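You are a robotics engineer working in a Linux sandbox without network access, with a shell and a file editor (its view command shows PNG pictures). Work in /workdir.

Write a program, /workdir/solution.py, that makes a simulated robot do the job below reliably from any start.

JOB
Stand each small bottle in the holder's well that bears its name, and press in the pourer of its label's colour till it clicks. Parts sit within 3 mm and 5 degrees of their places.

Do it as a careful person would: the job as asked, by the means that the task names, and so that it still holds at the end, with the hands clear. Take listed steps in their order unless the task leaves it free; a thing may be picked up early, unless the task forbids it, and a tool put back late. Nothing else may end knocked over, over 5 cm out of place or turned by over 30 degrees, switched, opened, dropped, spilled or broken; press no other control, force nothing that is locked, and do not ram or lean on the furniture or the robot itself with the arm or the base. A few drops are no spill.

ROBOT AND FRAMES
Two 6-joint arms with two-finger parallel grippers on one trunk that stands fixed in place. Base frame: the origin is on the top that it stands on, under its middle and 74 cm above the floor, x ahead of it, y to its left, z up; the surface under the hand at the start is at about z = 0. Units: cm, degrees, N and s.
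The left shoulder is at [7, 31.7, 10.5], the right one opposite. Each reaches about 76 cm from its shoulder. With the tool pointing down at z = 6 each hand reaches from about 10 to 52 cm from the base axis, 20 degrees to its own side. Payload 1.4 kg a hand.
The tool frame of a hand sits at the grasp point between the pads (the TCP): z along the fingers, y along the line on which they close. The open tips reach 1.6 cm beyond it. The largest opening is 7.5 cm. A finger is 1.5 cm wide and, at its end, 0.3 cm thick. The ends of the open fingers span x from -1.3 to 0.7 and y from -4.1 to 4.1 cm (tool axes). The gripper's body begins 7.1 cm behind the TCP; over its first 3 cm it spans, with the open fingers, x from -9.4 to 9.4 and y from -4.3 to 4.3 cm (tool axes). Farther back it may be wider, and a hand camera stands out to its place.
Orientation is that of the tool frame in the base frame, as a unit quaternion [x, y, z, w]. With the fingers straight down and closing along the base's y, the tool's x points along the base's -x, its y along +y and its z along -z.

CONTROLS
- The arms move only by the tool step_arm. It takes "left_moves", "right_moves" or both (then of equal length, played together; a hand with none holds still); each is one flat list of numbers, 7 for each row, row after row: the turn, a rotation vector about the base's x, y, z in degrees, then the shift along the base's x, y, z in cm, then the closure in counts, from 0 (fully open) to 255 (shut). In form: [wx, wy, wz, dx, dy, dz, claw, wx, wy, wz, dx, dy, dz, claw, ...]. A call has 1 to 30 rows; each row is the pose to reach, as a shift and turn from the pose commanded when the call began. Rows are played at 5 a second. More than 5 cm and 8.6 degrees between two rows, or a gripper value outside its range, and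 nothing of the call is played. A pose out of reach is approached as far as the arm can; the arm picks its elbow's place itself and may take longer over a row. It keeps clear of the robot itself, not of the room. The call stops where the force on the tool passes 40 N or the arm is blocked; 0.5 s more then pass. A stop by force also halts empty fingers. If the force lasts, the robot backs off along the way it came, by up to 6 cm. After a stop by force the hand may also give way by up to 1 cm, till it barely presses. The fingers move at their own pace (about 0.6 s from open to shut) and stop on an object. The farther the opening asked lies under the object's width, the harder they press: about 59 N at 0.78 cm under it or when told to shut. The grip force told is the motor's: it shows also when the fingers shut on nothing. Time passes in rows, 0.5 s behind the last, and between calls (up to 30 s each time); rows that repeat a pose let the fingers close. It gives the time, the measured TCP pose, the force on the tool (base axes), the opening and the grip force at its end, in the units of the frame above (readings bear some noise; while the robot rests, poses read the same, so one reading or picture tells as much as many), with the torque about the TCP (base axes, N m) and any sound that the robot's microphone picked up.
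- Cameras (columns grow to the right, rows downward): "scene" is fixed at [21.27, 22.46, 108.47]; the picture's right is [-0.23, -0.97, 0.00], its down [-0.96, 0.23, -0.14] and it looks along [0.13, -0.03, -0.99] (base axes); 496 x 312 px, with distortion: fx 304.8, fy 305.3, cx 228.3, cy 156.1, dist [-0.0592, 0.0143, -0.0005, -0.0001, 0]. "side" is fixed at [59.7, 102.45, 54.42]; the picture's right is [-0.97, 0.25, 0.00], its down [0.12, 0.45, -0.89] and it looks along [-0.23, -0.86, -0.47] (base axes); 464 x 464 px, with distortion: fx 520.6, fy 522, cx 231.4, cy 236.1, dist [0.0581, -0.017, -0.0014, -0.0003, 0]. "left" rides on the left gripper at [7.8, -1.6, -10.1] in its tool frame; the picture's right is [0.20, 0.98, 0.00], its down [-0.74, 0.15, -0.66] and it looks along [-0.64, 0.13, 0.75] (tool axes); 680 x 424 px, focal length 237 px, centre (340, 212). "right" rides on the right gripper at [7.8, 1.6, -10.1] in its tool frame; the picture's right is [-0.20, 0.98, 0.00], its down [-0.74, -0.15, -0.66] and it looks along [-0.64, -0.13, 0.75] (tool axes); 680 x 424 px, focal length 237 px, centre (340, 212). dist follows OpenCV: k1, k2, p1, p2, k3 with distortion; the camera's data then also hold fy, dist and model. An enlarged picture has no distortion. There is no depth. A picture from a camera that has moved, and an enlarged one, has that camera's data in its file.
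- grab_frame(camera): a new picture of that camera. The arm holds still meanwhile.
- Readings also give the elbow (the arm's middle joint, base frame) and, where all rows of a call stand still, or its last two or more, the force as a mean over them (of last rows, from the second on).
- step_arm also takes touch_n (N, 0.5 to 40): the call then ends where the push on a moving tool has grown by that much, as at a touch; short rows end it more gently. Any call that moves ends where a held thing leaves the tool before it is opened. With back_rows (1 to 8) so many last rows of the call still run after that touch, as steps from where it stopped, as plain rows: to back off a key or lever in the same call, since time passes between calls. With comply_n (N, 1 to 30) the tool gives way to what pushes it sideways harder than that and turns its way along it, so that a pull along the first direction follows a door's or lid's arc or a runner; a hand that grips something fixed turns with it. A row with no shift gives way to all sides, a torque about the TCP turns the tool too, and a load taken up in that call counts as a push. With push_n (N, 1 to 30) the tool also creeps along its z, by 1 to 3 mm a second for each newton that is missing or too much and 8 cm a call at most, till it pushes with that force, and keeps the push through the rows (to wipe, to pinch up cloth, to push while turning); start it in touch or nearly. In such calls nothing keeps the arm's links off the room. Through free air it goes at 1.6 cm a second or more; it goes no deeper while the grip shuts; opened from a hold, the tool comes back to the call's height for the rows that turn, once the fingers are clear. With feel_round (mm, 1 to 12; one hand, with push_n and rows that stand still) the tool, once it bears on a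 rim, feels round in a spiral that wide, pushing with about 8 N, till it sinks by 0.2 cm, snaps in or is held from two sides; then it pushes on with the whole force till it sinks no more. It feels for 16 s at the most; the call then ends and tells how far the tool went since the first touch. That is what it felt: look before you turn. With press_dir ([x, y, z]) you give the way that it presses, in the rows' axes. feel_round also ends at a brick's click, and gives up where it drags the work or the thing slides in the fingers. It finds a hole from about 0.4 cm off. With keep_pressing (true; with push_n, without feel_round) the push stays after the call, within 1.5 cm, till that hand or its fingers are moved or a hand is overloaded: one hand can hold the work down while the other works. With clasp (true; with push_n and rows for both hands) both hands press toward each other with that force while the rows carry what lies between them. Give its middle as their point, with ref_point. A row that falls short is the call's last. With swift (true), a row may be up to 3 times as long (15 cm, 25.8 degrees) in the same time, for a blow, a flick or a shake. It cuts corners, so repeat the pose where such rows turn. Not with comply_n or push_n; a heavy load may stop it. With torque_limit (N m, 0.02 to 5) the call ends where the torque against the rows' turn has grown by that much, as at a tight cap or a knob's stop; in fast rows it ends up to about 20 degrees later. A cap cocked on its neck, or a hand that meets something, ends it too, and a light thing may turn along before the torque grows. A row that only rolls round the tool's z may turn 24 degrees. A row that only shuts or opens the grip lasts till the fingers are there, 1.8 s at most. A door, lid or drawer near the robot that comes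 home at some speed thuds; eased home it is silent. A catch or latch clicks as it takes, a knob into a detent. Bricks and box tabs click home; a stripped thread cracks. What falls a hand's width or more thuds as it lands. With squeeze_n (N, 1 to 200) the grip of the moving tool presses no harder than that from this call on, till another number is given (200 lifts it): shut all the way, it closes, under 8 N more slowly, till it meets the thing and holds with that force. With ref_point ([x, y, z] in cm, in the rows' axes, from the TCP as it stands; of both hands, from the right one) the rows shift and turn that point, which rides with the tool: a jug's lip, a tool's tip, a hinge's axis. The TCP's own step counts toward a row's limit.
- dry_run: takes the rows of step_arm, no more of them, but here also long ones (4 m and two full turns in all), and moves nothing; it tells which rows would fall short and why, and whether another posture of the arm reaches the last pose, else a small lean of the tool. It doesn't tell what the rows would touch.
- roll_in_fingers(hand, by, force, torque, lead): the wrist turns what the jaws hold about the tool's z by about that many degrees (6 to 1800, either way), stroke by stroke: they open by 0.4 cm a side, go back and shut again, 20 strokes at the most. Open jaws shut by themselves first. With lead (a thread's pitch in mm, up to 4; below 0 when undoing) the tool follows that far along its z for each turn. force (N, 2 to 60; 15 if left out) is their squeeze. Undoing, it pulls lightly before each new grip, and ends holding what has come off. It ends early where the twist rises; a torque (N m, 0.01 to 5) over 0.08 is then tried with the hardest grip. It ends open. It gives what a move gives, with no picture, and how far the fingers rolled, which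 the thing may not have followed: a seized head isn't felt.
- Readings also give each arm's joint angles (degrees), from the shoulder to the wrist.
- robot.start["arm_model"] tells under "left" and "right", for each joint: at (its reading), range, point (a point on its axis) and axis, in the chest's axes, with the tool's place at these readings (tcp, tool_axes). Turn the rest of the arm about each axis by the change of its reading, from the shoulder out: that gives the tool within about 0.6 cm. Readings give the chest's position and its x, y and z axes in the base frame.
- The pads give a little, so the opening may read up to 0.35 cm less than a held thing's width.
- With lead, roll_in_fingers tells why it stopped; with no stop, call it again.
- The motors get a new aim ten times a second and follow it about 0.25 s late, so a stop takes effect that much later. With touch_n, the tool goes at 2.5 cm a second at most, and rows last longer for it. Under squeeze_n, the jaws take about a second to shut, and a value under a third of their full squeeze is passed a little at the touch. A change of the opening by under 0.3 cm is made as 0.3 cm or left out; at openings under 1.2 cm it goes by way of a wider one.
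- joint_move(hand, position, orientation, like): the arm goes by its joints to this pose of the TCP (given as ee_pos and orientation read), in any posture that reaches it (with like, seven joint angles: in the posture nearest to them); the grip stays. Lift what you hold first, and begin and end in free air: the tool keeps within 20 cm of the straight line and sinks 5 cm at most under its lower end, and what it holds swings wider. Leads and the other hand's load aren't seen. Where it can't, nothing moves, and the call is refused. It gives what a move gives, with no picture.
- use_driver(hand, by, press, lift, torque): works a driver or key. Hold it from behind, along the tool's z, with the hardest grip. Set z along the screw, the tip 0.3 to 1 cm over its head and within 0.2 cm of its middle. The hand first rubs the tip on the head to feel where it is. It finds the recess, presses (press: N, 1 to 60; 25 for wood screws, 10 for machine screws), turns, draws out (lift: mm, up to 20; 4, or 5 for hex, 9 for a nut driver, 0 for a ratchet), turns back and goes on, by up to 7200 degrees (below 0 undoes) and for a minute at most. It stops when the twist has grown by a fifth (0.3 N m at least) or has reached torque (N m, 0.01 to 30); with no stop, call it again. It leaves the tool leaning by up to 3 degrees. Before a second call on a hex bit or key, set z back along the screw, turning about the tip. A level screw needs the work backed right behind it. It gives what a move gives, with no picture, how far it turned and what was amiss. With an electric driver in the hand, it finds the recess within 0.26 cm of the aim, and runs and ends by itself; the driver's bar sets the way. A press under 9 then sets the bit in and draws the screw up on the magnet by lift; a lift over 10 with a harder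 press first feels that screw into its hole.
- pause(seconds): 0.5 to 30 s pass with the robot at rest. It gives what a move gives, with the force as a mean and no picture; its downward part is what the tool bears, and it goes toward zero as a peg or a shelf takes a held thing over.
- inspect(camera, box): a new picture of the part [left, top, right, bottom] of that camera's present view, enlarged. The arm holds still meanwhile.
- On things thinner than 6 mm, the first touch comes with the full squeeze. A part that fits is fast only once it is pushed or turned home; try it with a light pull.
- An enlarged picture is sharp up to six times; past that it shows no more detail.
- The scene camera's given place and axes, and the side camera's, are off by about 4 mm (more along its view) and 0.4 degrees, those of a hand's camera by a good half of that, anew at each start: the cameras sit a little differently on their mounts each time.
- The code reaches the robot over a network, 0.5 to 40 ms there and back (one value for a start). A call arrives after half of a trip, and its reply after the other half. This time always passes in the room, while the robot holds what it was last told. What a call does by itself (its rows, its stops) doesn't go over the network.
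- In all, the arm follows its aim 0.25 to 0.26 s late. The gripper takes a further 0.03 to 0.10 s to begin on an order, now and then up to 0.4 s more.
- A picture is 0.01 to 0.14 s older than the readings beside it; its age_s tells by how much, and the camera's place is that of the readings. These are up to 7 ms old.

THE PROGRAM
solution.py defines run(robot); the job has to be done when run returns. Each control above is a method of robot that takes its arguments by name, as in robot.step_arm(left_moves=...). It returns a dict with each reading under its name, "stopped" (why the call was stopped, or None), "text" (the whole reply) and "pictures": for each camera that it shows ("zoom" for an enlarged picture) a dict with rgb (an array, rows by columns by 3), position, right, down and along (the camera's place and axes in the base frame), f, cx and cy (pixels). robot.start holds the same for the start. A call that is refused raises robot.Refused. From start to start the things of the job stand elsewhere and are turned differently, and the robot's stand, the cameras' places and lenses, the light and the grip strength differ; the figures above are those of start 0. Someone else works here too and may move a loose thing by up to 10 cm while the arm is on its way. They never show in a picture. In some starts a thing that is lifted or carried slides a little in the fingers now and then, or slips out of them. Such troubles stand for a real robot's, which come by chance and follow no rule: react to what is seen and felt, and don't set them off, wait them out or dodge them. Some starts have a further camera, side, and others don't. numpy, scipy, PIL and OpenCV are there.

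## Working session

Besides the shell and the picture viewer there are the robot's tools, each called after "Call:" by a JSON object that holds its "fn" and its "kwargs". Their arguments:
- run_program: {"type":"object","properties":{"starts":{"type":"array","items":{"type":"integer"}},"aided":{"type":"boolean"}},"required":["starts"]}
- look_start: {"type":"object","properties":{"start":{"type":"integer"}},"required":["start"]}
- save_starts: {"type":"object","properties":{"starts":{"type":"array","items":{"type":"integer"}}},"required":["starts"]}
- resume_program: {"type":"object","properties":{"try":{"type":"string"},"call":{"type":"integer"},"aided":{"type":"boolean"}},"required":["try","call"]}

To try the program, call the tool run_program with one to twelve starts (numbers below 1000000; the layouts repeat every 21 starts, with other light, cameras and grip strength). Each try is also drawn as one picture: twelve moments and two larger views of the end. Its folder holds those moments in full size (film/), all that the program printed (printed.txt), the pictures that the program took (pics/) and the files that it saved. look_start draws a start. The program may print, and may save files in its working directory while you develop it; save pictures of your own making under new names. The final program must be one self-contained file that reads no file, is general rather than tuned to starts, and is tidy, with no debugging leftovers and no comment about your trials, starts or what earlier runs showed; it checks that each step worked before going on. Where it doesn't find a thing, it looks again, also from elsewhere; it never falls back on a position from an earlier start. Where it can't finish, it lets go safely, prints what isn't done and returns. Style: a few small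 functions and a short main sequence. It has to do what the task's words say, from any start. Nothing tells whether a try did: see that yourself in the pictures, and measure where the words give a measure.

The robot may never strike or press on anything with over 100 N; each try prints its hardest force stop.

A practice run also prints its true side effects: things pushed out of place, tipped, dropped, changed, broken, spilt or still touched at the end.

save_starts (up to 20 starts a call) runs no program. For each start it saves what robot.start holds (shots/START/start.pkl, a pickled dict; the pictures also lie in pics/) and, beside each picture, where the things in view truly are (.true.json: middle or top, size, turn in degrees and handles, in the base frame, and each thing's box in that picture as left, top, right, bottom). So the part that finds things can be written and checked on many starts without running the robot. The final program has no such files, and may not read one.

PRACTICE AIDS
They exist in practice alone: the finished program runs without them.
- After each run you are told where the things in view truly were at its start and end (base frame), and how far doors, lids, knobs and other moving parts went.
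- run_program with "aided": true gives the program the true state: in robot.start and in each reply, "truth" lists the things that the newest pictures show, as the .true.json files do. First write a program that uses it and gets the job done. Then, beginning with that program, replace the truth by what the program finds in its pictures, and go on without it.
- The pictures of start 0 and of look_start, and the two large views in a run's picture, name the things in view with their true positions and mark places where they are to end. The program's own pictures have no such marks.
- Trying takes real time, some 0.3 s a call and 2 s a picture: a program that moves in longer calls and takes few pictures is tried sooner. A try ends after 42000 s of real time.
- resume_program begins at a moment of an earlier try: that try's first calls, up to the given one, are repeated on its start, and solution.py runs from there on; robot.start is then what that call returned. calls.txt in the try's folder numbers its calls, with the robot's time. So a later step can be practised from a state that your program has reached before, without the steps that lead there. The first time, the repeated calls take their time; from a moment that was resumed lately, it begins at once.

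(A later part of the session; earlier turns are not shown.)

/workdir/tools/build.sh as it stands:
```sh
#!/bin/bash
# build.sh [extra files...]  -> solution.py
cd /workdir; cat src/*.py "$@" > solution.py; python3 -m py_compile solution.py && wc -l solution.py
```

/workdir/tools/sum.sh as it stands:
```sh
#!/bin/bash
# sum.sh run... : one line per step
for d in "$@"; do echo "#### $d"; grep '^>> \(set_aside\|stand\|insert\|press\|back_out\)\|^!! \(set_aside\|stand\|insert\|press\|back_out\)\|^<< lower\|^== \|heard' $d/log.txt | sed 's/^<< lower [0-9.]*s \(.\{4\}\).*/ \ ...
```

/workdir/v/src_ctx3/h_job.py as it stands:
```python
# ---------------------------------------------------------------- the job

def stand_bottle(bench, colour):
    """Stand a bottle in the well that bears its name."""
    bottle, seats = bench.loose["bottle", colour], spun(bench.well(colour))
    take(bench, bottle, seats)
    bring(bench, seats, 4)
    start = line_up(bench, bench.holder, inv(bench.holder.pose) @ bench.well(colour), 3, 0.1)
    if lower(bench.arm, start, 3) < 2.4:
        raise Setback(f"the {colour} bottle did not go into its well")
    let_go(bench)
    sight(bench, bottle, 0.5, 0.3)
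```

```bash
cd /workdir; cat src/f_bench.py src/g_moves.py src/h_job.py
```

```text
class Bench:
    """The arm that does the work, and what is known of the things round it."""

    def __init__(self, robot):
        self.robot, self.overview = robot, View(robot.start["pictures"]["scene"])
        self.holder = find_holder([self.overview])
        arms = [Arm(robot, hand) for hand in ("left", "right")]
        self.arm, idle = sorted(arms, key=lambda arm: norm(arm.base[:2, 3] - self.holder.pose[:2, 3]))
        self.fixed = [Thing("pole", pose()), Thing("arm", pose([*idle.base[:2, 3], 0], idle.q[0] * UP))]
        self.scene_error, self.loose = 0, {}

    def around(self, *but):
        """All that is in the way."""
        return [t for t in (TABLE, *self.fixed, *self.loose.values()) if t not in but and t is not self.arm.load]

    def well(self, colour):
        """The pose of a bottle that stands in the well with its name."""
        return self.holder.pose @ pose((WELLS[COLOURS.index(colour)], 0, WELL_FLOOR))

    def full_wells(self):
        """The bottles that are yet to stand in the wells, as they will."""
        return [Thing("bottle", self.well(c), c) for c in COLOURS if not self.placed(self.loose.get(("bottle", c)))]

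    def in_well(self, thing, colours=COLOURS):
        return any(norm((thing.middle() - self.well(colour)[:3, 3])[:2]) < WELL_RADIUS for colour in colours)

    def placed(self, thing):
        """Whether a bottle stands in its well, or a pourer's cork is in its bottle."""
        if thing is None or thing is self.arm.load:
            return False
        home = self.well(thing.colour) @ (SEAT if thing.kind == "pourer" else pose())
        x, y, z = (thing.pose - home)[:3, 3]
        return np.hypot(x, y) < 1 and abs(z) < 1.7 and tilt(thing.pose) < 25

    def clicked(self, pourer):
        return any(norm((spot - self.well(pourer.colour)[:3, 3])[:2]) < 4 for spot in self.arm.clicks)

    def from_above(self, point, radius):
        view = View(self.robot.inspect(camera="scene", box=box_round(self.overview, point, radius))["pictures"]["zoom"])
        view.pose = raised(view.pose, -self.scene_error)
        return view

    def prepare(self):
        """Swing the arm aside, find the holder and the leaflet, and learn the arm's errors."""
        arm, here = self.arm, self.arm.tool()[:3, 3]
        arm.glide(arm.tool(lookout(arm, heading_of(arm, here), norm((here - arm.base[:3, 3])[:2]), lean=28)), 3)
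        for aside in (-70, 45, -100):
            travel(arm, lookout(arm, heading_of(arm, self.holder.pose[:3, 3]) + arm.side * aside), [CROWD, *self.fixed])
            whole = [View(self.robot.grab_frame(camera="scene")["pictures"]["scene"])]
            self.holder = holder = find_holder(whole)
            views = [self.from_above(apply(holder.pose, (x, -1, 3)), 9) for x in (-8, 8)]
            locate(views, holder, (2, 2, 1, 0.01, 0.01, 4), 1.5, 0.3)
            if locate(views, holder, (2, 2, 1, 0.01, 0.01, 4), 0.3, 0.12)[:, ::3].max(0).min() > 0.5:
                self.scene_error, holder.pose[2, 3] = holder.pose[2, 3], 0
                self.fixed += [holder, find_leaflet(whole, holder)]
                return calibrate(arm, holder, [CROWD, *self.around()])
        raise Setback("the holder with its four names was not found")

    def tour(self, shift):
        """Views of the whole work area: from the hand all round, and from above while the arm is aside."""
        arm, things, views = self.arm, [CROWD, *self.around()], []
        heading = heading_of(arm, self.holder.pose[:3, 3]) + shift
        for turn, reach, roll in ((-10, 28, -80), (-60, 28, 80), (-45, 16, 0), (0, 17, 0), (45, 16, 0),
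                                  (60, 28, -80), (10, 28, 80)):
            goals = np.array([lookout(arm, heading + share * turn, reach + more, roll=roll)
                              for share in (1, 0.8, 0.6) for more in (0, -5, 5)])
            free = arm.clearance(goals, things, FULL_OPENING) > 2
            if free.any():
                travel(arm, goals[free.argmax()], things)
                views += hand_views(arm)
                look(arm, views[-1:], {self.holder: None}, (0.2, 0.4), 0.8, 0.25)
                arm.drift = np.eye(4)
            if abs(turn) == 45:
                opposite = pose([*arm.base[:2, 3], 0], (heading - 0.7 * turn) * UP)
                views += [self.from_above(apply(opposite, (r, 0, 0)), 19) for r in (22, 48)]
        return views

    def survey(self, doubted=None):
        """Find all things anew that are not known to be in place; look again from elsewhere while one is missing."""
        views, places = [], GRID[norm(GRID - self.arm.base[:3, 3], axis=-1) < 80]
        kept = {key: thing for key, thing in self.loose.items() if thing is not doubted and self.placed(thing)}
        for shift in (0, 18, -18):
            views += self.tour(shift)
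            self.loose = {}
            for kind, colour in [("block", None), *itertools.product(("bottle", "pourer"), COLOURS)]:
                thing, sureness = kept.get((kind, colour)), np.inf
                if not thing:
                    thing, sureness = SPOTTERS[kind](views, colour, places, self.around(TABLE))
                if sureness > 1:
                    self.loose[kind, colour] = thing
            if len(self.loose) == 9:
                break


# ---------------------------------------------------------------- taking and setting down

BACK = {"bottle": 8, "pourer": 6}  # how far the hand stands off before and after a hold
WEIGHT = {"bottle": 3, "pourer": 0.2}
MARGINS = {"bottle": (1.05,), "pourer": (1.1, 0.6, 0.3)}  # between an open finger and the thing

# A way to hold a thing: a round part's pose in the thing's frame and in the tool's, its width, and a cost.
Grip = namedtuple("Grip", "part held width cost")


def pourer_grips(part, depth, width, cost, rolls=(0, 180)):
    """At a roll of 0 the camera is on the cork's side."""
    return [Grip(part, pose(depth * UP) @ inv(leaning((0, 0, 0), 0, lean, roll)), width, cost + abs(lean - 70) / 40)
            for roll in rolls for lean in (70, 30, 40, 50, 60, 80, 90, 100, 110, 120, 130)]


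BOTTLE_GRIPS = [Grip(pose(height * UP), inv(leaning((0, 0, 0), 0, lean)), width, cost + lean / 40)
                for height, width, cost in ((6.6, 5.4, 0), (11, 2.5, 2)) for lean in (28, 12, 20, 36, 44, 52, 60, 68)]
CORK_IN_SIGHT = pourer_grips(pose(COLLAR * UP), 0.6, 3, 0, [0]) + pourer_grips(pose(COLLAR * UP), 1.1, 3, 1, [0])
POURER_GRIPS = (CORK_IN_SIGHT + pourer_grips(pose(COLLAR * UP), 0.6, 3, 0, [180])
                + pourer_grips(pose(0.9 * UP), 1.0, 1.5, 2)
                + pourer_grips(pose((0.25, 0, 5.2), (0, 16, 0)), 0.9, 0.7, 2.5)
                + pourer_grips(pose((0.8, 0, 6.6), (0, 28, 0)), 1.0, 0.6, 3.5))
ASTRIDE = [Grip(pose(6.1 * UP), inv(leaning((0, 0, 0), 0, lean, roll)), 1.2, abs(lean - 10) / 5)
           for lean in (4, 10, 16, 22, 28) for roll in range(-90, 91, 30)]  # the tips are 1 cm over the collar
Grasp = namedtuple("Grasp", "cost grip tool opening", defaults=(np.inf, None, None, None))


def spun(T, angles=range(0, 360, 10)):
    """Poses of a round thing turned about its axis; at 0 its x points as far down as it can."""
    y = unit(np.cross(T[:3, 2], [0.02, 0, -1]))
    return pose(T[:3, 3], np.c_[np.cross(y, T[:3, 2]), y, T[:3, 2]]) @ np.array([pose(turn=a * UP) for a in angles])


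def appraise(arm, tools, kind, opening, things):
    """A cost for each tool pose at which the hand is to take or leave a thing; infinite where it cannot."""
    ways = [tools @ pose(-back * UP) for back in (0, 1, 3, BACK[kind])] + [raised(tools, 2), raised(tools, 4)]
    qs = np.array([arm.solve(way) for way in ways])
    costs, able = np.full(len(tools), np.inf), (slack(qs) > 1).all(0) & (np.abs(qs - qs[0]).max((0, 2)) < 50)
    able[able] = arm.clearance(qs[0, able], [TABLE], opening) > 0.15
    if able.any():
        qs = qs[:, able]
        room = arm.clearance(qs.reshape(-1, 6), things, opening).reshape(len(ways), -1).min(0)
        strain = 2 * ramp(slack(qs[0]), 12, 0) + (qs[0, :, 4] / 50) ** 2 + (qs[0, :, 5] / 120) ** 2
        costs[able] = np.where(room > -0.25, 1.5 * ramp(room, 2, 0) + 8 * ramp(room, 0.5, -0.25) + strain, np.inf)
    return costs


def choose_grasp(arm, thing, grips, others, destinations=None, inertia=0):
    """The best way to take a thing so that it can be left at one of the destinations.

    inertia is the cost of turning the hand away from where it stands.
    """
    best, margins = Grasp(), MARGINS[thing.kind]
    for grip in sorted(grips, key=lambda grip: grip.cost):
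        if grip.cost >= best.cost:
            break
        tools = spun(thing.pose @ grip.part) @ inv(grip.held)
        tools = tools[arm.clearance(arm.solve(tools), [thing], grip.width + 2 * margins[-1]) > 0.05]
        if not len(tools):
            continue
        costs = np.array([appraise(arm, tools, thing.kind, grip.width + 2 * m, others) + 0.5 / m for m in margins])
        costs += inertia * (np.degrees(Rotation.from_matrix((inv(arm.tool()) @ tools)[:, :3, :3]).magnitude()) > 15)
        margin, tool = np.unravel_index(costs.argmin(), costs.shape)
        cost, held = grip.cost + costs.min(), inv(tools[tool]) @ thing.pose
        if cost < best.cost and destinations is not None:
            cost += appraise(arm, destinations @ inv(held), thing.kind, grip.width + 2, others).min()
        if cost < best.cost:
            best = Grasp(cost, grip, tools[tool], grip.width + 2 * margins[margin])
    return best


def sight(bench, thing, spread):
    """Look at a thing from close by, and correct its pose, its neighbours' and the hand's; gives the views."""
    arm, spreads, expected = bench.arm, {bench.holder: None}, thing.pose
    for other in bench.loose.values():
        if distance(other, thing.middle()) < 6:
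            spreads[other] = (0.3, 0.3, 0.03, 0.1, 0.1, 2)
    for spread in (spread, 2):
        if thing.kind == "bottle":
            spreads[thing] = (spread, spread, 0.03, 0.5, 0.5, 0.1)
        elif thing.middle()[2] < 2:
            spreads[thing] = (spread, spread, 0.03, 0.5, 0.5, 10 * spread)
        else:
            spreads[thing] = (spread, spread, spread, 5, 5, 0.1 + tilt(thing.pose) / 10)
        views = hand_views(arm, (thing.middle(), spread + (6.5 if thing.kind == "bottle" else 4.5)))
        if look(arm, views, spreads, (0.25, 0.4), 1.5 * spread)[0][thing][:, 0].max() > 0.3:
            return views
        thing.pose = expected
    raise Setback(f"the {thing} is not where it was")


def reach_for(bench, thing, grips, destinations=None):
    """Put the open fingers round a thing, looking at it again on the way; gives the grip."""
    arm, stand_off = bench.arm, pose(-BACK[thing.kind] * UP)
    for attempt in range(5):
        _, grip, tool, opening = choose_grasp(arm, thing, grips, bench.around(thing, TABLE), destinations, attempt)
        if not grip:
            raise NoWay(f"there is no way to reach the {thing}")
        arm.grip(opening)
        miss = gap(arm.tool(), tool @ stand_off)
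        if attempt and norm(miss[:3]) < 3 and norm(miss[3:]) < 16:
            break
        travel(arm, arm.solve(tool @ stand_off), bench.around())
        views = sight(bench, thing, 0.7)
        if thing.kind == "pourer":
            turn_spout(views, thing)
    else:
        raise Setback(f"the hand found no good stand at the {thing}")
    arm.glide(tool @ pose(-2.5 * UP), 1.2)
    arm.settle(tool @ pose(-2.5 * UP), 0.25, 2)
    sight(bench, thing, 0.3)
    planned, tool = tool, aligned(tool @ grip.held, thing.pose @ grip.part) @ inv(grip.held)
    if norm(gap(planned, tool) * [1, 1, 1, 0.1, 0.1, 0.1]) > 1.3:
        raise Setback(f"the {thing} has moved")
    tight = opening - grip.width < 2
    for back in (2.5, 1.7, 0.9, 0) if tight else (2.5, 0):
        arm.settle(tool @ pose(-back * UP), 0.1 if tight else 0.2, 4)
    return grip


def take(bench, thing, grips, destinations):
    """Grip a thing and lift it."""
    arm = bench.arm
    grip = reach_for(bench, thing, grips, destinations)
    arm.grip(0)
    if arm.opening < 0.2 or abs(arm.opening - grip.width) > 0.6:
        raise Setback(f"the fingers missed the {thing}")
    thing.pose = inv(arm.tool()) @ thing.pose
    thing.pose[1, 3] -= (thing.pose @ grip.part)[1, 3]
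    arm.load, arm.burden = thing, WEIGHT[thing.kind]
    arm.glide(raised(arm.tool(), 4), 1)


def bring(bench, destinations, height):
    """Bring the load to hover over the best of the destinations, and give that one."""
    arm, load = bench.arm, bench.arm.load
    costs = appraise(arm, raised(destinations, 0.4) @ inv(load.pose), load.kind, arm.opening + 2, bench.around(TABLE))
    if not np.isfinite(costs.min()):
        raise Setback(f"the {load} cannot be brought to its place as it is held")
    goal = raised(destinations[costs.argmin()], height) @ inv(load.pose)
    if load.kind == "bottle":
        carry(arm, goal, bench.around())
    else:
        travel(arm, arm.solve(goal), bench.around())
    return destinations[costs.argmin()]


def watch(bench, host, reach):
    """See how the load lies in the fingers, and where it is to go in."""
    arm, load = bench.arm, bench.arm.load
    spreads = {bench.holder: None, load: (0.3, 0.05, 0.3, 1.5, 4, 1.5)}
    if host:
        spreads.setdefault(host, (0.1, 0.1, 0.02, 0.3, 0.3, 0.01))
    views = hand_views(arm, (apply(arm.held(), 5 * UP), 7) if load.kind == "bottle" else (arm.held()[:3, 3], 5))
    shares = look(arm, views, spreads, (0.3, 0.5), reach)[0]
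    if min(shares[thing].max() for thing in (load, host or load)) < 0.3:
        raise Setback(f"the {load} or its place is not seen")


def line_up(bench, host, hover, within):
    """Hold the load at a pose in the host's frame, as the camera shows it; gives that pose in the base frame."""
    arm = bench.arm
    for attempt in range(6):
        watch(bench, host, 0.4 if attempt else 1.0)
        goal = aligned(arm.held(), host.pose @ hover)
        miss = gap(arm.held(), goal)
        if attempt and norm(miss * [1, 1, 0.3, 0.04, 0.04, 0]) < within * (1 + attempt / 4):
            break
        if norm(miss[:3]) > 0.7:
            arm.glide(goal @ inv(arm.load.pose), 1)
        arm.settle(goal, 0.7 * within, 4)
    return goal


def lower(arm, start, depth):
    """Lower the load from the pose start till it bears on something; gives how far it went."""
    for down in np.arange(0.4, depth + 1.3, 0.4):
        arm.settle(raised(start, -down), 0, 1, 0)
        gone = (start - arm.held())[2, 3]
        if gone > depth or down - gone > 0.7:
            break
    return gone


def let_go(bench, place):
    """Open the fingers, draw the hand back and see that the load stays at its place."""
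    arm, load = bench.arm, bench.arm.load
    arm.bear(arm.q, 0)
    load.pose, arm.load = aligned(arm.held(), place), None
    arm.grip(min(arm.opening + 2.2, FULL_OPENING))
    arm.glide(arm.tool() @ pose(-BACK[load.kind] * UP))
    sight(bench, load, 0.5)


def free_places(bench, thing):
    """Poses in which a thing can be left on the table and be taken again with ease."""
    arm, others = bench.arm, bench.around(thing, TABLE) + bench.full_wells()
    rest, grip = (pose(), BOTTLE_GRIPS[0]) if thing.kind == "bottle" else (LYING, CORK_IN_SIGHT[0])
    spots = apply(bench.holder.pose, cuboid(range(-30, 31, 3), range(-24, 7, 3), [0]))
    ahead = spots - arm.base[:3, 3]
    spots = spots[unit(ahead[:, :2]) @ unit((bench.holder.pose - arm.base)[:2, 3]) > 0.5]
    room = np.min([distance(other, spots + UP) for other in others], 0)
    poses = np.array([pose(spot, (heading_of(arm, spot) + yaw) * UP) @ rest for spot in spots for yaw in (-85, 0, 85)])
    costs = appraise(arm, poses @ grip.part @ inv(grip.held), thing.kind, grip.width + 2.2, others).reshape(-1, 3)
    costs += np.where(room > 6, 3 * ramp(room, 10, 6) + norm(spots - thing.pose[:3, 3], axis=1) / 40, np.inf)[:, None]
    best = [3 * spot + way for way in range(3) for spot in np.argsort(costs[:, way])[:6] if costs[spot, way] < np.inf]
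    if not best:
        raise Setback("there is no free place on the table")
    return np.concatenate([spun(T, range(0, 360, 15)) for T in poses[best]])


# ---------------------------------------------------------------- the job

def set_aside(bench, thing):
    """Leave a thing at a free place on the table."""
    arm, places = bench.arm, free_places(bench, thing)
    if not arm.load:
        take(bench, thing, BOTTLE_GRIPS if thing.kind == "bottle" else POURER_GRIPS, places)
    place = bring(bench, places, 3)
    watch(bench, None, 1.0)
    start = aligned(arm.held(), raised(place, 1))
    arm.glide(start @ inv(thing.pose), 1)
    lower(arm, start, 1.1)
    thing.votes = 0
    let_go(bench, place)


def stand(bench, bottle):
    """Stand a bottle in the well that bears its name."""
    well = bench.well(bottle.colour)
    take(bench, bottle, BOTTLE_GRIPS, spun(well))
    bring(bench, spun(well), 4)
    start = line_up(bench, bench.holder, inv(bench.holder.pose) @ raised(well, 3), 0.1)
    if lower(bench.arm, start, 3) < 2.4:
        raise Setback(f"the {bottle} did not go into its well")
    let_go(bench, well)


def insert(bench, pourer):
    """Put a pourer's cork into its bottle. The camera is least sure along its view, so that is where it feels."""
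    arm, bottle = bench.arm, bench.loose["bottle", pourer.colour]
    bottle.pose = bench.well(bottle.colour)
    take(bench, pourer, CORK_IN_SIGHT, spun(bottle.pose @ SEAT))
    bring(bench, spun(bottle.pose @ SEAT), CORK + 2)
    along = unit(apply(inv(bottle.pose) @ arm.tool(), arm.lens[:3, 3]) * [-1, -1, 0])
    for offset in (0, 0.25, -0.25, 0.5, -0.5):
        start = line_up(bench, bottle, pose((MOUTH + 0.4) * UP + offset * along), 0.08)
        if lower(arm, start, CORK + 0.2) > 1.1:
            return let_go(bench, raised(bottle.pose @ SEAT, 0.1))
        arm.glide(raised(start, 0.3) @ inv(pourer.pose), 0.5)
    raise Setback(f"the {pourer} did not go into its bottle")


def press(bench, pourer):
    """Press on a pourer's collar, on both sides of its spout, a little harder each time till it clicks."""
    arm, seat = bench.arm, bench.loose["bottle", pourer.colour].pose @ SEAT
    reach_for(bench, pourer, ASTRIDE)
    arm.grip(1.4)
    touch = pose(apply(seat, 5.1 * UP), arm.tool()[:3, :3])
    arm.glide(touch, 0.5)
    q = arm.solve(raised(touch, -0.2))
    for force in range(6, 43, 4):
        arm.bear(q, force)
        if bench.clicked(pourer):
            break
    arm.bear(q, 0)
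    pourer.pose = aligned(pourer.pose, seat)
    arm.glide(raised(touch, 1))
    arm.grip(3.4)
    arm.glide(arm.tool() @ pose(-5 * UP))
    if not bench.clicked(pourer):
        raise Setback(f"the {pourer} did not click")
    sight(bench, pourer, 0.4)


def awkward(bench, pourer):
    """Whether a pourer is in a well, or is much better set aside than taken straight to its bottle."""
    arm, others, seats = bench.arm, bench.around(pourer, TABLE), spun(bench.well(pourer.colour) @ SEAT)
    if bench.in_well(pourer):
        return True
    straight = choose_grasp(arm, pourer, CORK_IN_SIGHT, others + bench.full_wells(), seats).cost
    return straight > 5 and straight >= choose_grasp(arm, pourer, POURER_GRIPS, others).cost + 4


def open_steps(bench):
    """The steps that are worth trying now, the most fitting first."""
    parts = [thing for thing in bench.loose.values() if thing.kind != "block"]
    astray = [thing for thing in parts if not bench.placed(thing)]
    for thing in astray:
        if awkward(bench, thing) if thing.kind == "pourer" else bench.in_well(thing):
            yield set_aside, thing
    for thing in parts:
        if thing not in astray:
            if thing.kind == "pourer" and not bench.clicked(thing):
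                yield press, thing
            continue
        if thing.kind == "bottle" and not any(bench.in_well(other, [thing.colour]) for other in astray):
            yield stand, thing
        if thing.kind == "pourer" and bench.placed(bench.loose.get(("bottle", thing.colour))):
            yield insert, thing
        for other in sorted(astray, key=lambda other: distance(other, thing.middle()))[1:]:
            if distance(other, thing.middle()) < 8:
                yield set_aside, other


def back_out(bench):
    """Leave what is still held at a free place, or at least on what is under it, and draw the open hand back."""
    arm = bench.arm
    if arm.load and arm.opening > 0.2 and "left the tool" not in str(arm.reply["stopped"]):
        with suppress(Setback):
            arm.glide(raised(arm.tool(), 2.5), 1)
        for _ in range(2):
            with suppress(Setback):
                if arm.load:
                    return set_aside(bench, arm.load)
        with suppress(Setback):
            if arm.load and arm.opening > 0.2:
                lower(arm, arm.held(), 20)
    if arm.load:
        arm.load.pose, arm.load = arm.held(), None
    with suppress(Setback):
        arm.bear(arm.q, 0)
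        arm.grip(min(arm.opening + 3.5, FULL_OPENING))
        for _ in range(2):
            arm.glide(arm.tool() @ pose(-3 * UP))


def recover(bench, doubted):
    """After a setback: get the hand empty and clear, and look at everything anew."""
    for _ in range(3):
        back_out(bench)
        with suppress(Setback):
            return bench.survey(doubted)
    raise Setback("the hand cannot get clear to look round")


def advance(bench, tries):
    """Do the first open step that can be done; tells whether there was one."""
    for step, thing in open_steps(bench):
        if tries[step, str(thing)] < 5:
            try:
                step(bench, thing)
            except NoWay:
                continue
            except Setback as setback:
                print(f"Setback: {setback}.")
                recover(bench, thing)
            tries[step, str(thing)] += 1
            return True
    return False


def work(bench):
    tries = Counter()
    while advance(bench, tries):
        pass
    travel(bench.arm, lookout(bench.arm, heading_of(bench.arm, bench.holder.pose[:3, 3])), bench.around())


def report(bench):
    for colour in COLOURS:
        bottle, pourer = (bench.loose.get((kind, colour)) for kind in ("bottle", "pourer"))
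        if not bench.placed(bottle):
            print(f"Not done: the {colour} bottle is not in its well.")
        if not (bench.placed(pourer) and bench.clicked(pourer)):
            print(f"Not done: the {colour} pourer has not clicked into its bottle.")


def run(robot):
    bench = Bench(robot)
    try:
        bench.prepare()
        bench.survey()
        work(bench)
    except Setback as setback:
        print(f"Stopped: {setback}.")
    report(bench)
```

```bash
cd /workdir; cat exp/dev.py exp/trace.py; cat tools/sub.py tools/offl.py tools/embed.py
```

```text
# ---- dev helpers
import time, pickle, os
np.set_printoptions(precision=2,suppress=True,linewidth=170)
NAMES=dict(zip(('spiced','peach','basil','cacao'),COLOURS))
COUNT=[0]
def overlay(view,things,arm=None,k=1):
    im=cv2.resize((view.rgb[...,::-1]**.75*255).astype(np.uint8),None,fx=k,fy=k)
    for t in things:
        T=arm.tool()@t.pose if arm is not None and t is arm.load else t.pose
        for X,*_ in outlines(t):
            L=apply(inv(view.pose)@T,X)
            if L[:,2].min()<1: continue
            h=cv2.convexHull(((view.pixels(L)+.5)*k-.5).astype(np.float32))[:,0]
            for a,b in zip(h,np.roll(h,-1,0)):
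                if np.abs(a).max()<5000 and np.abs(b).max()<5000:
                    for u in np.arange(0,1,6/max(norm(b-a),6)): cv2.circle(im,tuple(np.rint(a+u*(b-a)).astype(int)),0,(0,255,255),-1)
    return im
def dump(tag,views,things,arm=None):
    for i,v in enumerate(views):
        cv2.imwrite(f'd{COUNT[0]:03d}_{tag}_{i}.jpg',overlay(v,things,arm))
    COUNT[0]+=1
def true_things(reply):
    out={}
    for t in reply['truth']:
        n=t['name'].split()
        if n[-1]=='bottle': out['bottle',NAMES[n[0]]]=t
        elif n[-1]=='pourer': out['pourer',n[0]]=t
        else: out[n[-1],None]=t
    return out
def tell(arm,tag):
    r=arm.reply
    extra={k:v for k,v in r.items() if not k.startswith(('left_','right_','chest')) and k not in('text','pictures','truth','t','stopped') and 'allow' not in k}
    print(f'{tag:14s} t={r["t"]} tool',arm.tool()[:3,3],'aim-q',arm.aim-arm.q,'F',arm.force,'open',arm.opening,extra or '')
class Counting:
    def __init__(s,r): s.r=r;s.n=0;s.start=r.start;s.Refused=r.Refused;s.log=[]
    def __getattr__(s,k):
        f=getattr(s.r,k)
        def g(**kw):
            s.n+=1;rep=f(**kw)
            if 'truth' in rep: s.truth=rep['truth']
            return rep
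        return g
def save(bench,tag):
    r=bench.robot;bench.robot=bench.arm.robot=None;o=bench.overview;bench.overview=freeze([o])[0];rep=bench.arm.reply;bench.arm.reply={k:v for k,v in rep.items() if k!='pictures'}
    plain=lambda t:(t.kind,t.pose,t.colour)
    d=dict(arm={k:v for k,v in bench.arm.__dict__.items() if k!='load'},load=bench.arm.load and (bench.arm.load.kind,bench.arm.load.colour),fixed=[plain(t) for t in bench.fixed],loose={k:plain(t) for k,t in bench.loose.items()},
       rest={k:v for k,v in bench.__dict__.items() if k not in('arm','fixed','loose','holder')})
    pickle.dump(d,open(f'state{r.n}.pkl','wb'));bench.robot=bench.arm.robot=r;bench.overview=o
    globals().get('log',print)('saved',r.n,tag)
def restore(robot,f):
    d=pickle.load(open(f,'rb')) if isinstance(f,str) else pickle.loads(f);b=Bench.__new__(Bench);b.__dict__.update(d['rest']);b.robot=robot
    v=View.__new__(View);v.__dict__.update(b.overview);v.rgb=v.rgb.astype(np.float32)/255;b.overview=v
    b.arm=Arm.__new__(Arm);b.arm.__dict__.update(d['arm']);b.arm.robot=robot
    b.fixed=[Thing(*t) for t in d['fixed']];b.holder=[t for t in b.fixed if t.kind=='holder'][0];b.loose={k:Thing(*t) for k,t in d['loose'].items()};b.arm.load=d['load'] and b.loose[d['load']]
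    return b
def freeze(views):
    return [dict(v.__dict__,rgb=(v.rgb*255+.5).astype(np.uint8),blurred={}) for v in views]
LOG=open('log.txt','w')
def log(*a): print(*a,file=LOG,flush=True)
_look=look
def look(arm,views,spreads,*a,**k):
    d0=arm.tool();p0={t:t.pose for t in spreads};sh,cov=_look(arm,views,spreads,*a,**k)
    log(f' look d{COUNT[0]:03d} hand',gap(d0,arm.tool()),*[f'| {t.kind[0]}{t.colour[0] if t.kind in("bottle","pourer") else ""} {sh[t].max(0)[:3] if t.kind!="holder" else sh[t].sum().round(1)} {gap(p0[t],t.pose) if spreads[t] is not None and spreads[t][3]>.15 else ""}' for t in spreads])
    if len(views)>1: dump('look',views[-1:],list(spreads),arm)
    else: COUNT[0]+=1
    return sh,cov
_play=Arm.play
def play(arm,aims,**k):
    try: _play(arm,aims,**k)
    finally:
        r=arm.reply;extra={k:v for k,v in r.items() if not k.startswith(('left_','right_','chest')) and k not in('text','pictures','truth','t') and v and 'allow' not in k}
        log(f'{arm.robot.n} t={r["t"]} n{len(aims)} held',arm.held()[:3,3],'aim-q',arm.aim-arm.q,'F',arm.force,'op',arm.opening,extra or '')
Arm.play=play
def traced(f,keep=False):
    def g(*a,**k):
        t=time.time();log('>>',f.__name__,*[x for x in a if isinstance(x,Thing)])
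        if keep: save(a[0],f.__name__)
        try: r=f(*a,**k)
        except Setback as e: log('!!',f.__name__,e);raise
        log('<<',f.__name__,f'{time.time()-t:.1f}s',r if np.isscalar(r) else (r.width,r.cost) if isinstance(r,Grip) else '');return r
    g.__name__=f.__name__
    return g
for n_ in ('reach_for','take','bring','line_up','lower','let_go','calibrate'): globals()[n_]=traced(globals()[n_])
for n_ in ('set_aside','stand','insert','press','back_out'): globals()[n_]=traced(globals()[n_],True)
_survey=Bench.survey
def survey(b,*a):
    t=time.time();_survey(b,*a);log(f'== survey {time.time()-t:.0f}s',*[f'| {x} {x.middle().round(1)} {tilt(x.pose):.0f}' for x in b.loose.values()])
Bench.survey=survey
_run=run
def run(robot):
    t=time.time();robot=Counting(robot)
    try:
        if 'STATE' in globals():
            b=restore(robot,STATE);robot.n=RESUME;globals().get('resumed',work)(b)
        else: _run(robot)
    except Exception as e:
        import traceback;log(traceback.format_exc());print('CRASH',repr(e))
    finally: log(f'== end {time.time()-t:.0f}s {robot.n} calls')
def sub(f,a,b,n=1):
    f=f if '/' in f else __import__('glob').glob(f'/workdir/src/{f}*.py')[0]
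    s=open(f).read();assert s.count(a)>=1,(f,a);open(f,'w').write(s.replace(a,b) if n==0 else s.replace(a,b,n))
def between(f,a,b,new):
    f=f if '/' in f else __import__('glob').glob(f'/workdir/src/{f}*.py')[0]
    s=open(f).read();i=s.index(a);j=s.index(b,i) if b else len(s);open(f,'w').write(s[:i]+new+s[j:])
import glob,pickle,json
from tools.util import *
def load_src(g,*extra):
    for f in sorted(glob.glob('/workdir/src/*.py'))+['/workdir/exp/dev.py',*extra]: exec(compile(open(f).read(),f,'exec'),g)
def thaw(g,ds):
    out=[]
    for d in ds:
        v=g['View'].__new__(g['View']);v.__dict__.update(d);v.rgb=d['rgb'].astype(np.float32)/255;v.blurred={};out.append(v)
    return out
def load_survey(g,f):
    d=pickle.load(open(f,'rb'));vs=thaw(g,d['views']);th=[g['Thing'](*t) for t in d['things']]
    sc=[v for v in vs if v.pose[2,3]>80];h=g['Thing']('holder',th[0].pose,th[0].colour);g['locate'](sc,h,(1,1,1,.01,.01,.01),.6,.15)
    for v in sc: v.pose[:3,3]-=h.pose[:3,3]-th[0].pose[:3,3]
    s=int(f.split('start')[-1].split('/')[0]);s=28 if s%21==7 else s%21
    T=g['true_things']({'truth':[x for f in glob.glob(f'shots/{s}/pics/*.true.json') for x in json.load(open(f))['things']]})
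    return d,vs,th,T
def crops(g,vs,x,r=6,n=160,extra=()):
    out=[]
    for v in vs:
        p=g['apply'](x.pose,(0,0,4));L=g['apply'](np.linalg.inv(v.pose),p);uv=v.project(p)
        if L[2]<3 or not v.holds(uv): continue
        k=n/2/(r*v.f[0]/L[2]);M=np.array([[k,0,n/2-k*uv[0]],[0,k,n/2-k*uv[1]]])
        im=cv2.warpAffine((v.rgb[...,::-1]**.75*255).astype(np.uint8),M,(n,n),flags=cv2.INTER_CUBIC)
        for X,*_ in g['outlines'](x)+list(extra):
            h=cv2.convexHull((v.project(g['apply'](x.pose,X))@M[:,:2].T+M[:,2]).astype(np.float32))[:,0]
            for a,b in zip(h,np.roll(h,-1,0)):
                for u in np.arange(0,1,5/max(np.linalg.norm(b-a),5)): cv2.circle(im,tuple(np.rint(a+u*(b-a)).astype(int)),0,(0,255,255),-1)
        if x.kind=='pourer':
            for u in v.project(g['apply'](x.pose,g['SPOUT']))@M[:,:2].T+M[:,2]: cv2.circle(im,tuple(np.rint(u).astype(int)),1,(255,0,255),-1)
        out.append(im)
    return out
import sys,base64,zlib,pickle,re
d=pickle.load(open(sys.argv[1],'rb'));d['rest']['overview']['rgb']=d['rest']['overview']['rgb'][:2,:2]
open('exp/state.py','w').write('import base64,zlib\nRESUME=%s\nSTATE=zlib.decompress(base64.b64decode(%r))\n'%(re.findall(r'state(\d+)',sys.argv[1])[0],base64.b64encode(zlib.compress(pickle.dumps(d)))))
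```

```bash
cd /workdir; tools/build.sh exp/dev.py exp/trace.py
```

```text
1417 solution.py
```

Call:
{"fn": "run_program", "kwargs": {"starts": [15,1,0,16]}}

```text
start 15: the program ran to its end; ended at 69 s after 44 calls; force stops 0; side effects: none; picture: runs/027_start15/film.png
truly, at the start (base frame, cm): spiced rum bottle middle [31.5, 5.8, 5.9], turned 54.0 degrees; peach syrup bottle middle [17.0, -13.3, 5.9], turned 1.0 degrees; basil syrup bottle middle [42.4, -36.7, 5.9], turned 92.0 degrees; cacao syrup bottle middle [52.5, -46.7, 5.9], turned -160.0 degrees; blue pourer middle [51.0, -14.9, 1.5], turned -99.0 degrees; orange pourer middle [14.5, 1.7, 1.5], turned -179.0 degrees; green pourer middle [15.5, -21.9, 1.5], turned 44.0 degrees; red pourer middle [38.1, -1.1, 1.5], turned -162.0 degrees; pourer block middle [31.1, -25.5, 1.4], turned -45.0 degrees; leaflet middle [57.2, 3.2, 13.3], turned -43.0 degrees
truly, at the end (base frame, cm): spiced rum bottle middle [31.5, 5.8, 5.9], turned 54.0 degrees; peach syrup bottle middle [17.0, -13.3, 5.9], turned 1.0 degrees; basil syrup bottle middle [42.4, -36.7, 5.9], turned 92.0 degrees; cacao syrup bottle middle [52.5, -46.7, 5.9], turned -160.0 degrees; blue pourer middle [43.3, -12.0, 1.4], turned -140.0 degrees; orange pourer middle [14.5, 1.7, 1.5], turned -179.0 degrees; green pourer middle [15.5, -21.9, 1.5], turned 44.0 degrees; red pourer middle [38.1, -1.1, 1.5], turned -162.0 degrees; leaflet middle [57.2, 3.2, 13.3], turned -43.0 degrees; pourer block middle [31.1, -25.5, 1.4], turned -45.0 degrees
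Setback: the blue pourer is not where it was.
CRASH ValueError('tuple.index(x): x not in tuple')

start 1: the program ran to its end; ended at 127 s after 70 calls; force stops 0; side effects: none; picture: runs/027_start1/film.png
truly, at the start (base frame, cm): spiced rum bottle middle [26.5, 12.8, 5.9], turned 95.0 degrees; peach syrup bottle middle [12.1, 6.2, 5.9], turned -68.0 degrees; basil syrup bottle middle [51.5, -9.6, 5.9], turned 152.0 degrees; cacao syrup bottle middle [43.7, -48.4, 5.9], turned 134.0 degrees; blue pourer middle [42.3, -20.3, 5.0], turned 15.0 degrees; orange pourer middle [33.9, 0.8, 1.5], turned 157.0 degrees; green pourer middle [54.5, -47.6, 1.5], turned -156.0 degrees; red pourer middle [34.0, -45.0, 1.5], turned 95.0 degrees; pourer block middle [31.1, -25.5, 1.4], turned -45.0 degrees; leaflet middle [64.2, 0.0, 13.3], turned -43.0 degrees
truly, at the end (base frame, cm): spiced rum bottle middle [26.5, 12.8, 5.9], turned 95.0 degrees; peach syrup bottle middle [12.1, 6.2, 5.9], turned -68.0 degrees; basil syrup bottle middle [51.5, -9.6, 5.9], turned 152.0 degrees; cacao syrup bottle middle [43.7, -48.4, 5.9], turned 134.0 degrees; blue pourer middle [43.2, -20.1, 5.0], turned 14.0 degrees; orange pourer middle [33.9, 0.8, 1.5], turned 157.0 degrees; green pourer middle [54.5, -47.6, 1.5], turned -156.0 degrees; red pourer middle [34.0, -45.0, 1.5], turned 95.0 degrees; pourer block middle [31.1, -25.5, 1.4], turned -45.0 degrees; leaflet middle [64.2, 0.0, 13.3], turned -43.0 degrees
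Setback: the blue pourer cannot be brought to its place as it is held.
CRASH ValueError('tuple.index(x): x not in tuple')

start 0: the program ran to its end; ended at 115 s after 64 calls; force stops 0; side effects: none; picture: runs/027_start0/film.png
truly, at the start (base frame, cm): spiced rum bottle middle [64.8, 38.5, 5.9], turned -44.0 degrees; peach syrup bottle middle [23.2, 47.2, 5.9], turned 101.0 degrees; basil syrup bottle middle [15.1, -2.6, 5.9], turned 103.0 degrees; cacao syrup bottle middle [36.1, 12.8, 5.9], turned -69.0 degrees; blue pourer middle [47.0, 20.4, 1.5], turned 143.0 degrees; orange pourer middle [57.6, 44.7, 1.5], turned 96.0 degrees; green pourer middle [53.9, 42.4, 1.4], turned -153.0 degrees; red pourer middle [44.9, 26.0, 1.5], turned -15.0 degrees; pourer block middle [24.0, 32.5, 1.4], turned -135.0 degrees; leaflet middle [56.0, 5.7, 13.3], turned -138.0 degrees
truly, at the end (base frame, cm): spiced rum bottle middle [64.8, 38.5, 5.9], turned -44.0 degrees; peach syrup bottle middle [23.2, 47.2, 5.9], turned 101.0 degrees; basil syrup bottle middle [15.1, -2.6, 5.9], turned 103.0 degrees; cacao syrup bottle middle [36.1, 12.8, 5.9], turned -69.0 degrees; blue pourer middle [39.7, 59.1, 2.1], turned 20.0 degrees; orange pourer middle [57.6, 44.7, 1.5], turned 96.0 degrees; green pourer middle [53.9, 42.4, 1.4], turned -153.0 degrees; red pourer middle [44.9, 26.0, 1.5], turned -15.0 degrees; pourer block middle [24.0, 32.5, 1.4], turned -135.0 degrees; leaflet middle [56.0, 5.7, 13.3], turned -138.0 degrees
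Setback: the arm was stopped: stopped in row 26 (left hand): the held thing left the tool; the commanded pose is now the measured one.
CRASH ValueError('tuple.index(x): x not in tuple')

start 16: the program ran to its end; ended at 494 s after 306 calls; force stops 0; side effects: none; picture: runs/027_start16/film.png
truly, at the start (base frame, cm): spiced rum bottle middle [32.5, 4.7, 5.9], turned 33.0 degrees; peach syrup bottle middle [9.7, -10.0, 5.9], turned -39.0 degrees; basil syrup bottle middle [51.6, -12.0, 5.9], turned 25.0 degrees; cacao syrup bottle middle [48.2, -35.7, 5.9], turned -74.0 degrees; blue pourer middle [45.5, -5.6, 1.5], turned -20.0 degrees; orange pourer middle [18.9, 10.0, 1.5], turned 113.0 degrees; green pourer middle [32.4, -27.0, 4.8], turned -147.0 degrees; red pourer middle [38.6, -15.1, 3.0], turned 47.0 degrees; pourer block middle [30.1, -25.8, 1.4], turned -27.0 degrees; leaflet middle [53.8, 11.1, 13.3], turned -42.0 degrees
truly, at the end (base frame, cm): spiced rum bottle middle [27.5, -4.1, 6.9], turned 25.0 degrees; peach syrup bottle middle [33.4, -10.2, 6.9], turned -117.0 degrees; basil syrup bottle middle [51.6, -12.0, 5.9], turned 25.0 degrees; cacao syrup bottle middle [45.5, -22.1, 6.9], turned -65.0 degrees; blue pourer middle [27.5, -4.1, 14.8], turned 29.0 degrees; orange pourer middle [33.4, -10.1, 14.8], turned 93.0 degrees; green pourer middle [32.4, -27.0, 4.8], turned -147.0 degrees; red pourer middle [38.6, -15.1, 3.0], turned 47.0 degrees; pourer block middle [30.1, -25.8, 1.4], turned -27.0 degrees; leaflet middle [53.8, 11.1, 13.3], turned -42.0 degrees
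Not done: the green bottle is not in its well.
Not done: the green pourer has not clicked into its bottle.
Not done: the red pourer has not clicked into its bottle.
```

```bash
cd /workdir; tools/sum.sh runs/027_*; for s in 15 1 0; do echo "#### $s"; tail -45 runs/027_start$s/log.txt | cut -c1-230; done
```

```text
#### runs/027_start0
 [survey 32s] | set_aside blueP 'thud', 'stopped in row 26 (left hand)': 'the held thing left the tool; the commanded pose is now the measure !!the arm was stopped: stopped in row 26 (left hand): the held thing left the tool; the commanded pose is now | back_out== end 93s 64 calls
#### runs/027_start1
 [survey 33s] | set_aside blueP !!the blueP cannot be brought to its place as it is held | back_out | set_aside blueP !!the blueP cannot be brought to its place as it is held | set_aside blueP !!the blueP cannot be brought to its place as it is held 6.44== end 110s 70 calls
#### runs/027_start15
 [survey 31s] | set_aside blueP !!the blueP is not where it was | back_out== end 63s 44 calls
#### runs/027_start16
 [survey 33s] | set_aside blueP 1.12 | set_aside redP !!there is no way to reach the redP | stand blueB 3.00 | set_aside redP !!there is no way to reach the redP | stand orangeB 3.09 | set_aside redP !!there is no way to reach the redP | stand redB 3.05 | set_aside redP !!there is no way to reach the redP | insert blueP 2.17 | set_aside redP !!there is no way to reach the redP | press blueP 'snap' | set_aside redP !!there is no way to reach the redP | insert orangeP 1.19 | set_aside redP !!there is no way to reach the redP | press orangeP 'snap' | set_aside redP !!there is no way to reach the redP | insert redP !!there is no way to reach the redP== end 418s 306 calls
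#### 15
           ~^^^^^^^^
  File "solution.py", line 1066, in take
    grip = reach_for(bench, thing, grips, destinations)
  File "solution.py", line 1397, in g
    try: r=f(*a,**k)
           ~^^^^^^^^
  File "solution.py", line 1046, in reach_for
    views = sight(bench, thing, 0.7)
  File "solution.py", line 1031, in sight
    raise Setback(f"the {thing} is not where it was")
<run_path>.Setback: the blue pourer is not where it was

During handling of the above exception, another exception occurred:

Traceback (most recent call last):
  File "solution.py", line 1414, in run
    else: _run(robot)
          ~~~~^^^^^^^
  File "solution.py", line 1316, in run
    work(bench)
    ~~~~^^^^^^^
  File "solution.py", line 1297, in work
    while advance(bench, tries):
          ~~~~~~~^^^^^^^^^^^^^^
  File "solution.py", line 1289, in advance
    recover(bench, thing)
    ~~~~~~~^^^^^^^^^^^^^^
  File "solution.py", line 1275, in recover
    return bench.survey(doubted)
           ~~~~~~~~~~~~^^^^^^^^^
  File "solution.py", line 1406, in survey
    t=time.time();_survey(b,*a);log(f'== survey {time.time()-t:.0f}s',*[f'| {x} {x.middle().round(1)} {tilt(x.pose):.0f}' for x in b.loose.values()])
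                  ~~~~~~~^^^^^^
  File "solution.py", line 928, in survey
    kept = {key: thing for key, thing in self.loose.items() if thing is not doubted and self.placed(thing)}
                                                                                        ~~~~~~~~~~~^^^^^^^
  File "solution.py", line 878, in placed
    home = self.well(thing.colour) @ (SEAT if thing.kind == "pourer" else pose())
           ~~~~~~~~~^^^^^^^^^^^^^^
  File "solution.py", line 865, in well
    return self.holder.pose @ pose((WELLS[COLOURS.index(colour)], 0, WELL_FLOOR))
                                          ~~~~~~~~~~~~~^^^^^^^^
ValueError: tuple.index(x): x not in tuple

== end 63s 44 calls
#### 1
  File "solution.py", line 1397, in g
    try: r=f(*a,**k)
           ~^^^^^^^^
  File "solution.py", line 1161, in set_aside
    place = bring(bench, places, 3)
  File "solution.py", line 1397, in g
    try: r=f(*a,**k)
           ~^^^^^^^^
  File "solution.py", line 1081, in bring
    raise Setback(f"the {load} cannot be brought to its place as it is held")
<run_path>.Setback: the blue pourer cannot be brought to its place as it is held

During handling of the above exception, another exception occurred:

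Traceback (most recent call last):
  File "solution.py", line 1414, in run
    else: _run(robot)
          ~~~~^^^^^^^
  File "solution.py", line 1316, in run
    work(bench)
    ~~~~^^^^^^^
  File "solution.py", line 1297, in work
    while advance(bench, tries):
          ~~~~~~~^^^^^^^^^^^^^^
  File "solution.py", line 1289, in advance
    recover(bench, thing)
    ~~~~~~~^^^^^^^^^^^^^^
  File "solution.py", line 1275, in recover
    return bench.survey(doubted)
           ~~~~~~~~~~~~^^^^^^^^^
  File "solution.py", line 1406, in survey
    t=time.time();_survey(b,*a);log(f'== survey {time.time()-t:.0f}s',*[f'| {x} {x.middle().round(1)} {tilt(x.pose):.0f}' for x in b.loose.values()])
                  ~~~~~~~^^^^^^
  File "solution.py", line 928, in survey
    kept = {key: thing for key, thing in self.loose.items() if thing is not doubted and self.placed(thing)}
                                                                                        ~~~~~~~~~~~^^^^^^^
  File "solution.py", line 878, in placed
    home = self.well(thing.colour) @ (SEAT if thing.kind == "pourer" else pose())
           ~~~~~~~~~^^^^^^^^^^^^^^
  File "solution.py", line 865, in well
    return self.holder.pose @ pose((WELLS[COLOURS.index(colour)], 0, WELL_FLOOR))
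                                          ~~~~~~~~~~~~~^^^^^^^^
ValueError: tuple.index(x): x not in tuple

== end 110s 70 calls
#### 0
                     lambda qs: arm.rooms(qs, things, arm.opening, arm.load)))
                     ^^^^^^^^^^^^^^^^^^^^^^^^^^^^^^^^^^^^^^^^^^^^^^^^^^^^^^^^^
  File "solution.py", line 342, in follow
    self.play(list(np.array([np.interp(marks, done, joint) for joint in aims.T]).T) + [aims[-1]])
    ~~~~~~~~~^^^^^^^^^^^^^^^^^^^^^^^^^^^^^^^^^^^^^^^^^^^^^^^^^^^^^^^^^^^^^^^^^^^^^^^^^^^^^^^^^^^^
  File "solution.py", line 1388, in play
    try: _play(arm,aims,**k)
         ~~~~~^^^^^^^^^^^^^^
  File "solution.py", line 327, in play
    raise Setback(f"the arm was stopped: {self.reply['stopped']}")
<run_path>.Setback: the arm was stopped: stopped in row 26 (left hand): the held thing left the tool; the commanded pose is now the measured one

During handling of the above exception, another exception occurred:

Traceback (most recent call last):
  File "solution.py", line 1414, in run
    else: _run(robot)
          ~~~~^^^^^^^
  File "solution.py", line 1316, in run
    work(bench)
    ~~~~^^^^^^^
  File "solution.py", line 1297, in work
    while advance(bench, tries):
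          ~~~~~~~^^^^^^^^^^^^^^
  File "solution.py", line 1289, in advance
    recover(bench, thing)
    ~~~~~~~^^^^^^^^^^^^^^
  File "solution.py", line 1275, in recover
    return bench.survey(doubted)
           ~~~~~~~~~~~~^^^^^^^^^
  File "solution.py", line 1406, in survey
    t=time.time();_survey(b,*a);log(f'== survey {time.time()-t:.0f}s',*[f'| {x} {x.middle().round(1)} {tilt(x.pose):.0f}' for x in b.loose.values()])
                  ~~~~~~~^^^^^^
  File "solution.py", line 928, in survey
    kept = {key: thing for key, thing in self.loose.items() if thing is not doubted and self.placed(thing)}
                                                                                        ~~~~~~~~~~~^^^^^^^
  File "solution.py", line 878, in placed
    home = self.well(thing.colour) @ (SEAT if thing.kind == "pourer" else pose())
           ~~~~~~~~~^^^^^^^^^^^^^^
  File "solution.py", line 865, in well
    return self.holder.pose @ pose((WELLS[COLOURS.index(colour)], 0, WELL_FLOOR))
                                          ~~~~~~~~~~~~~^^^^^^^^
ValueError: tuple.index(x): x not in tuple

== end 93s 64 calls
```

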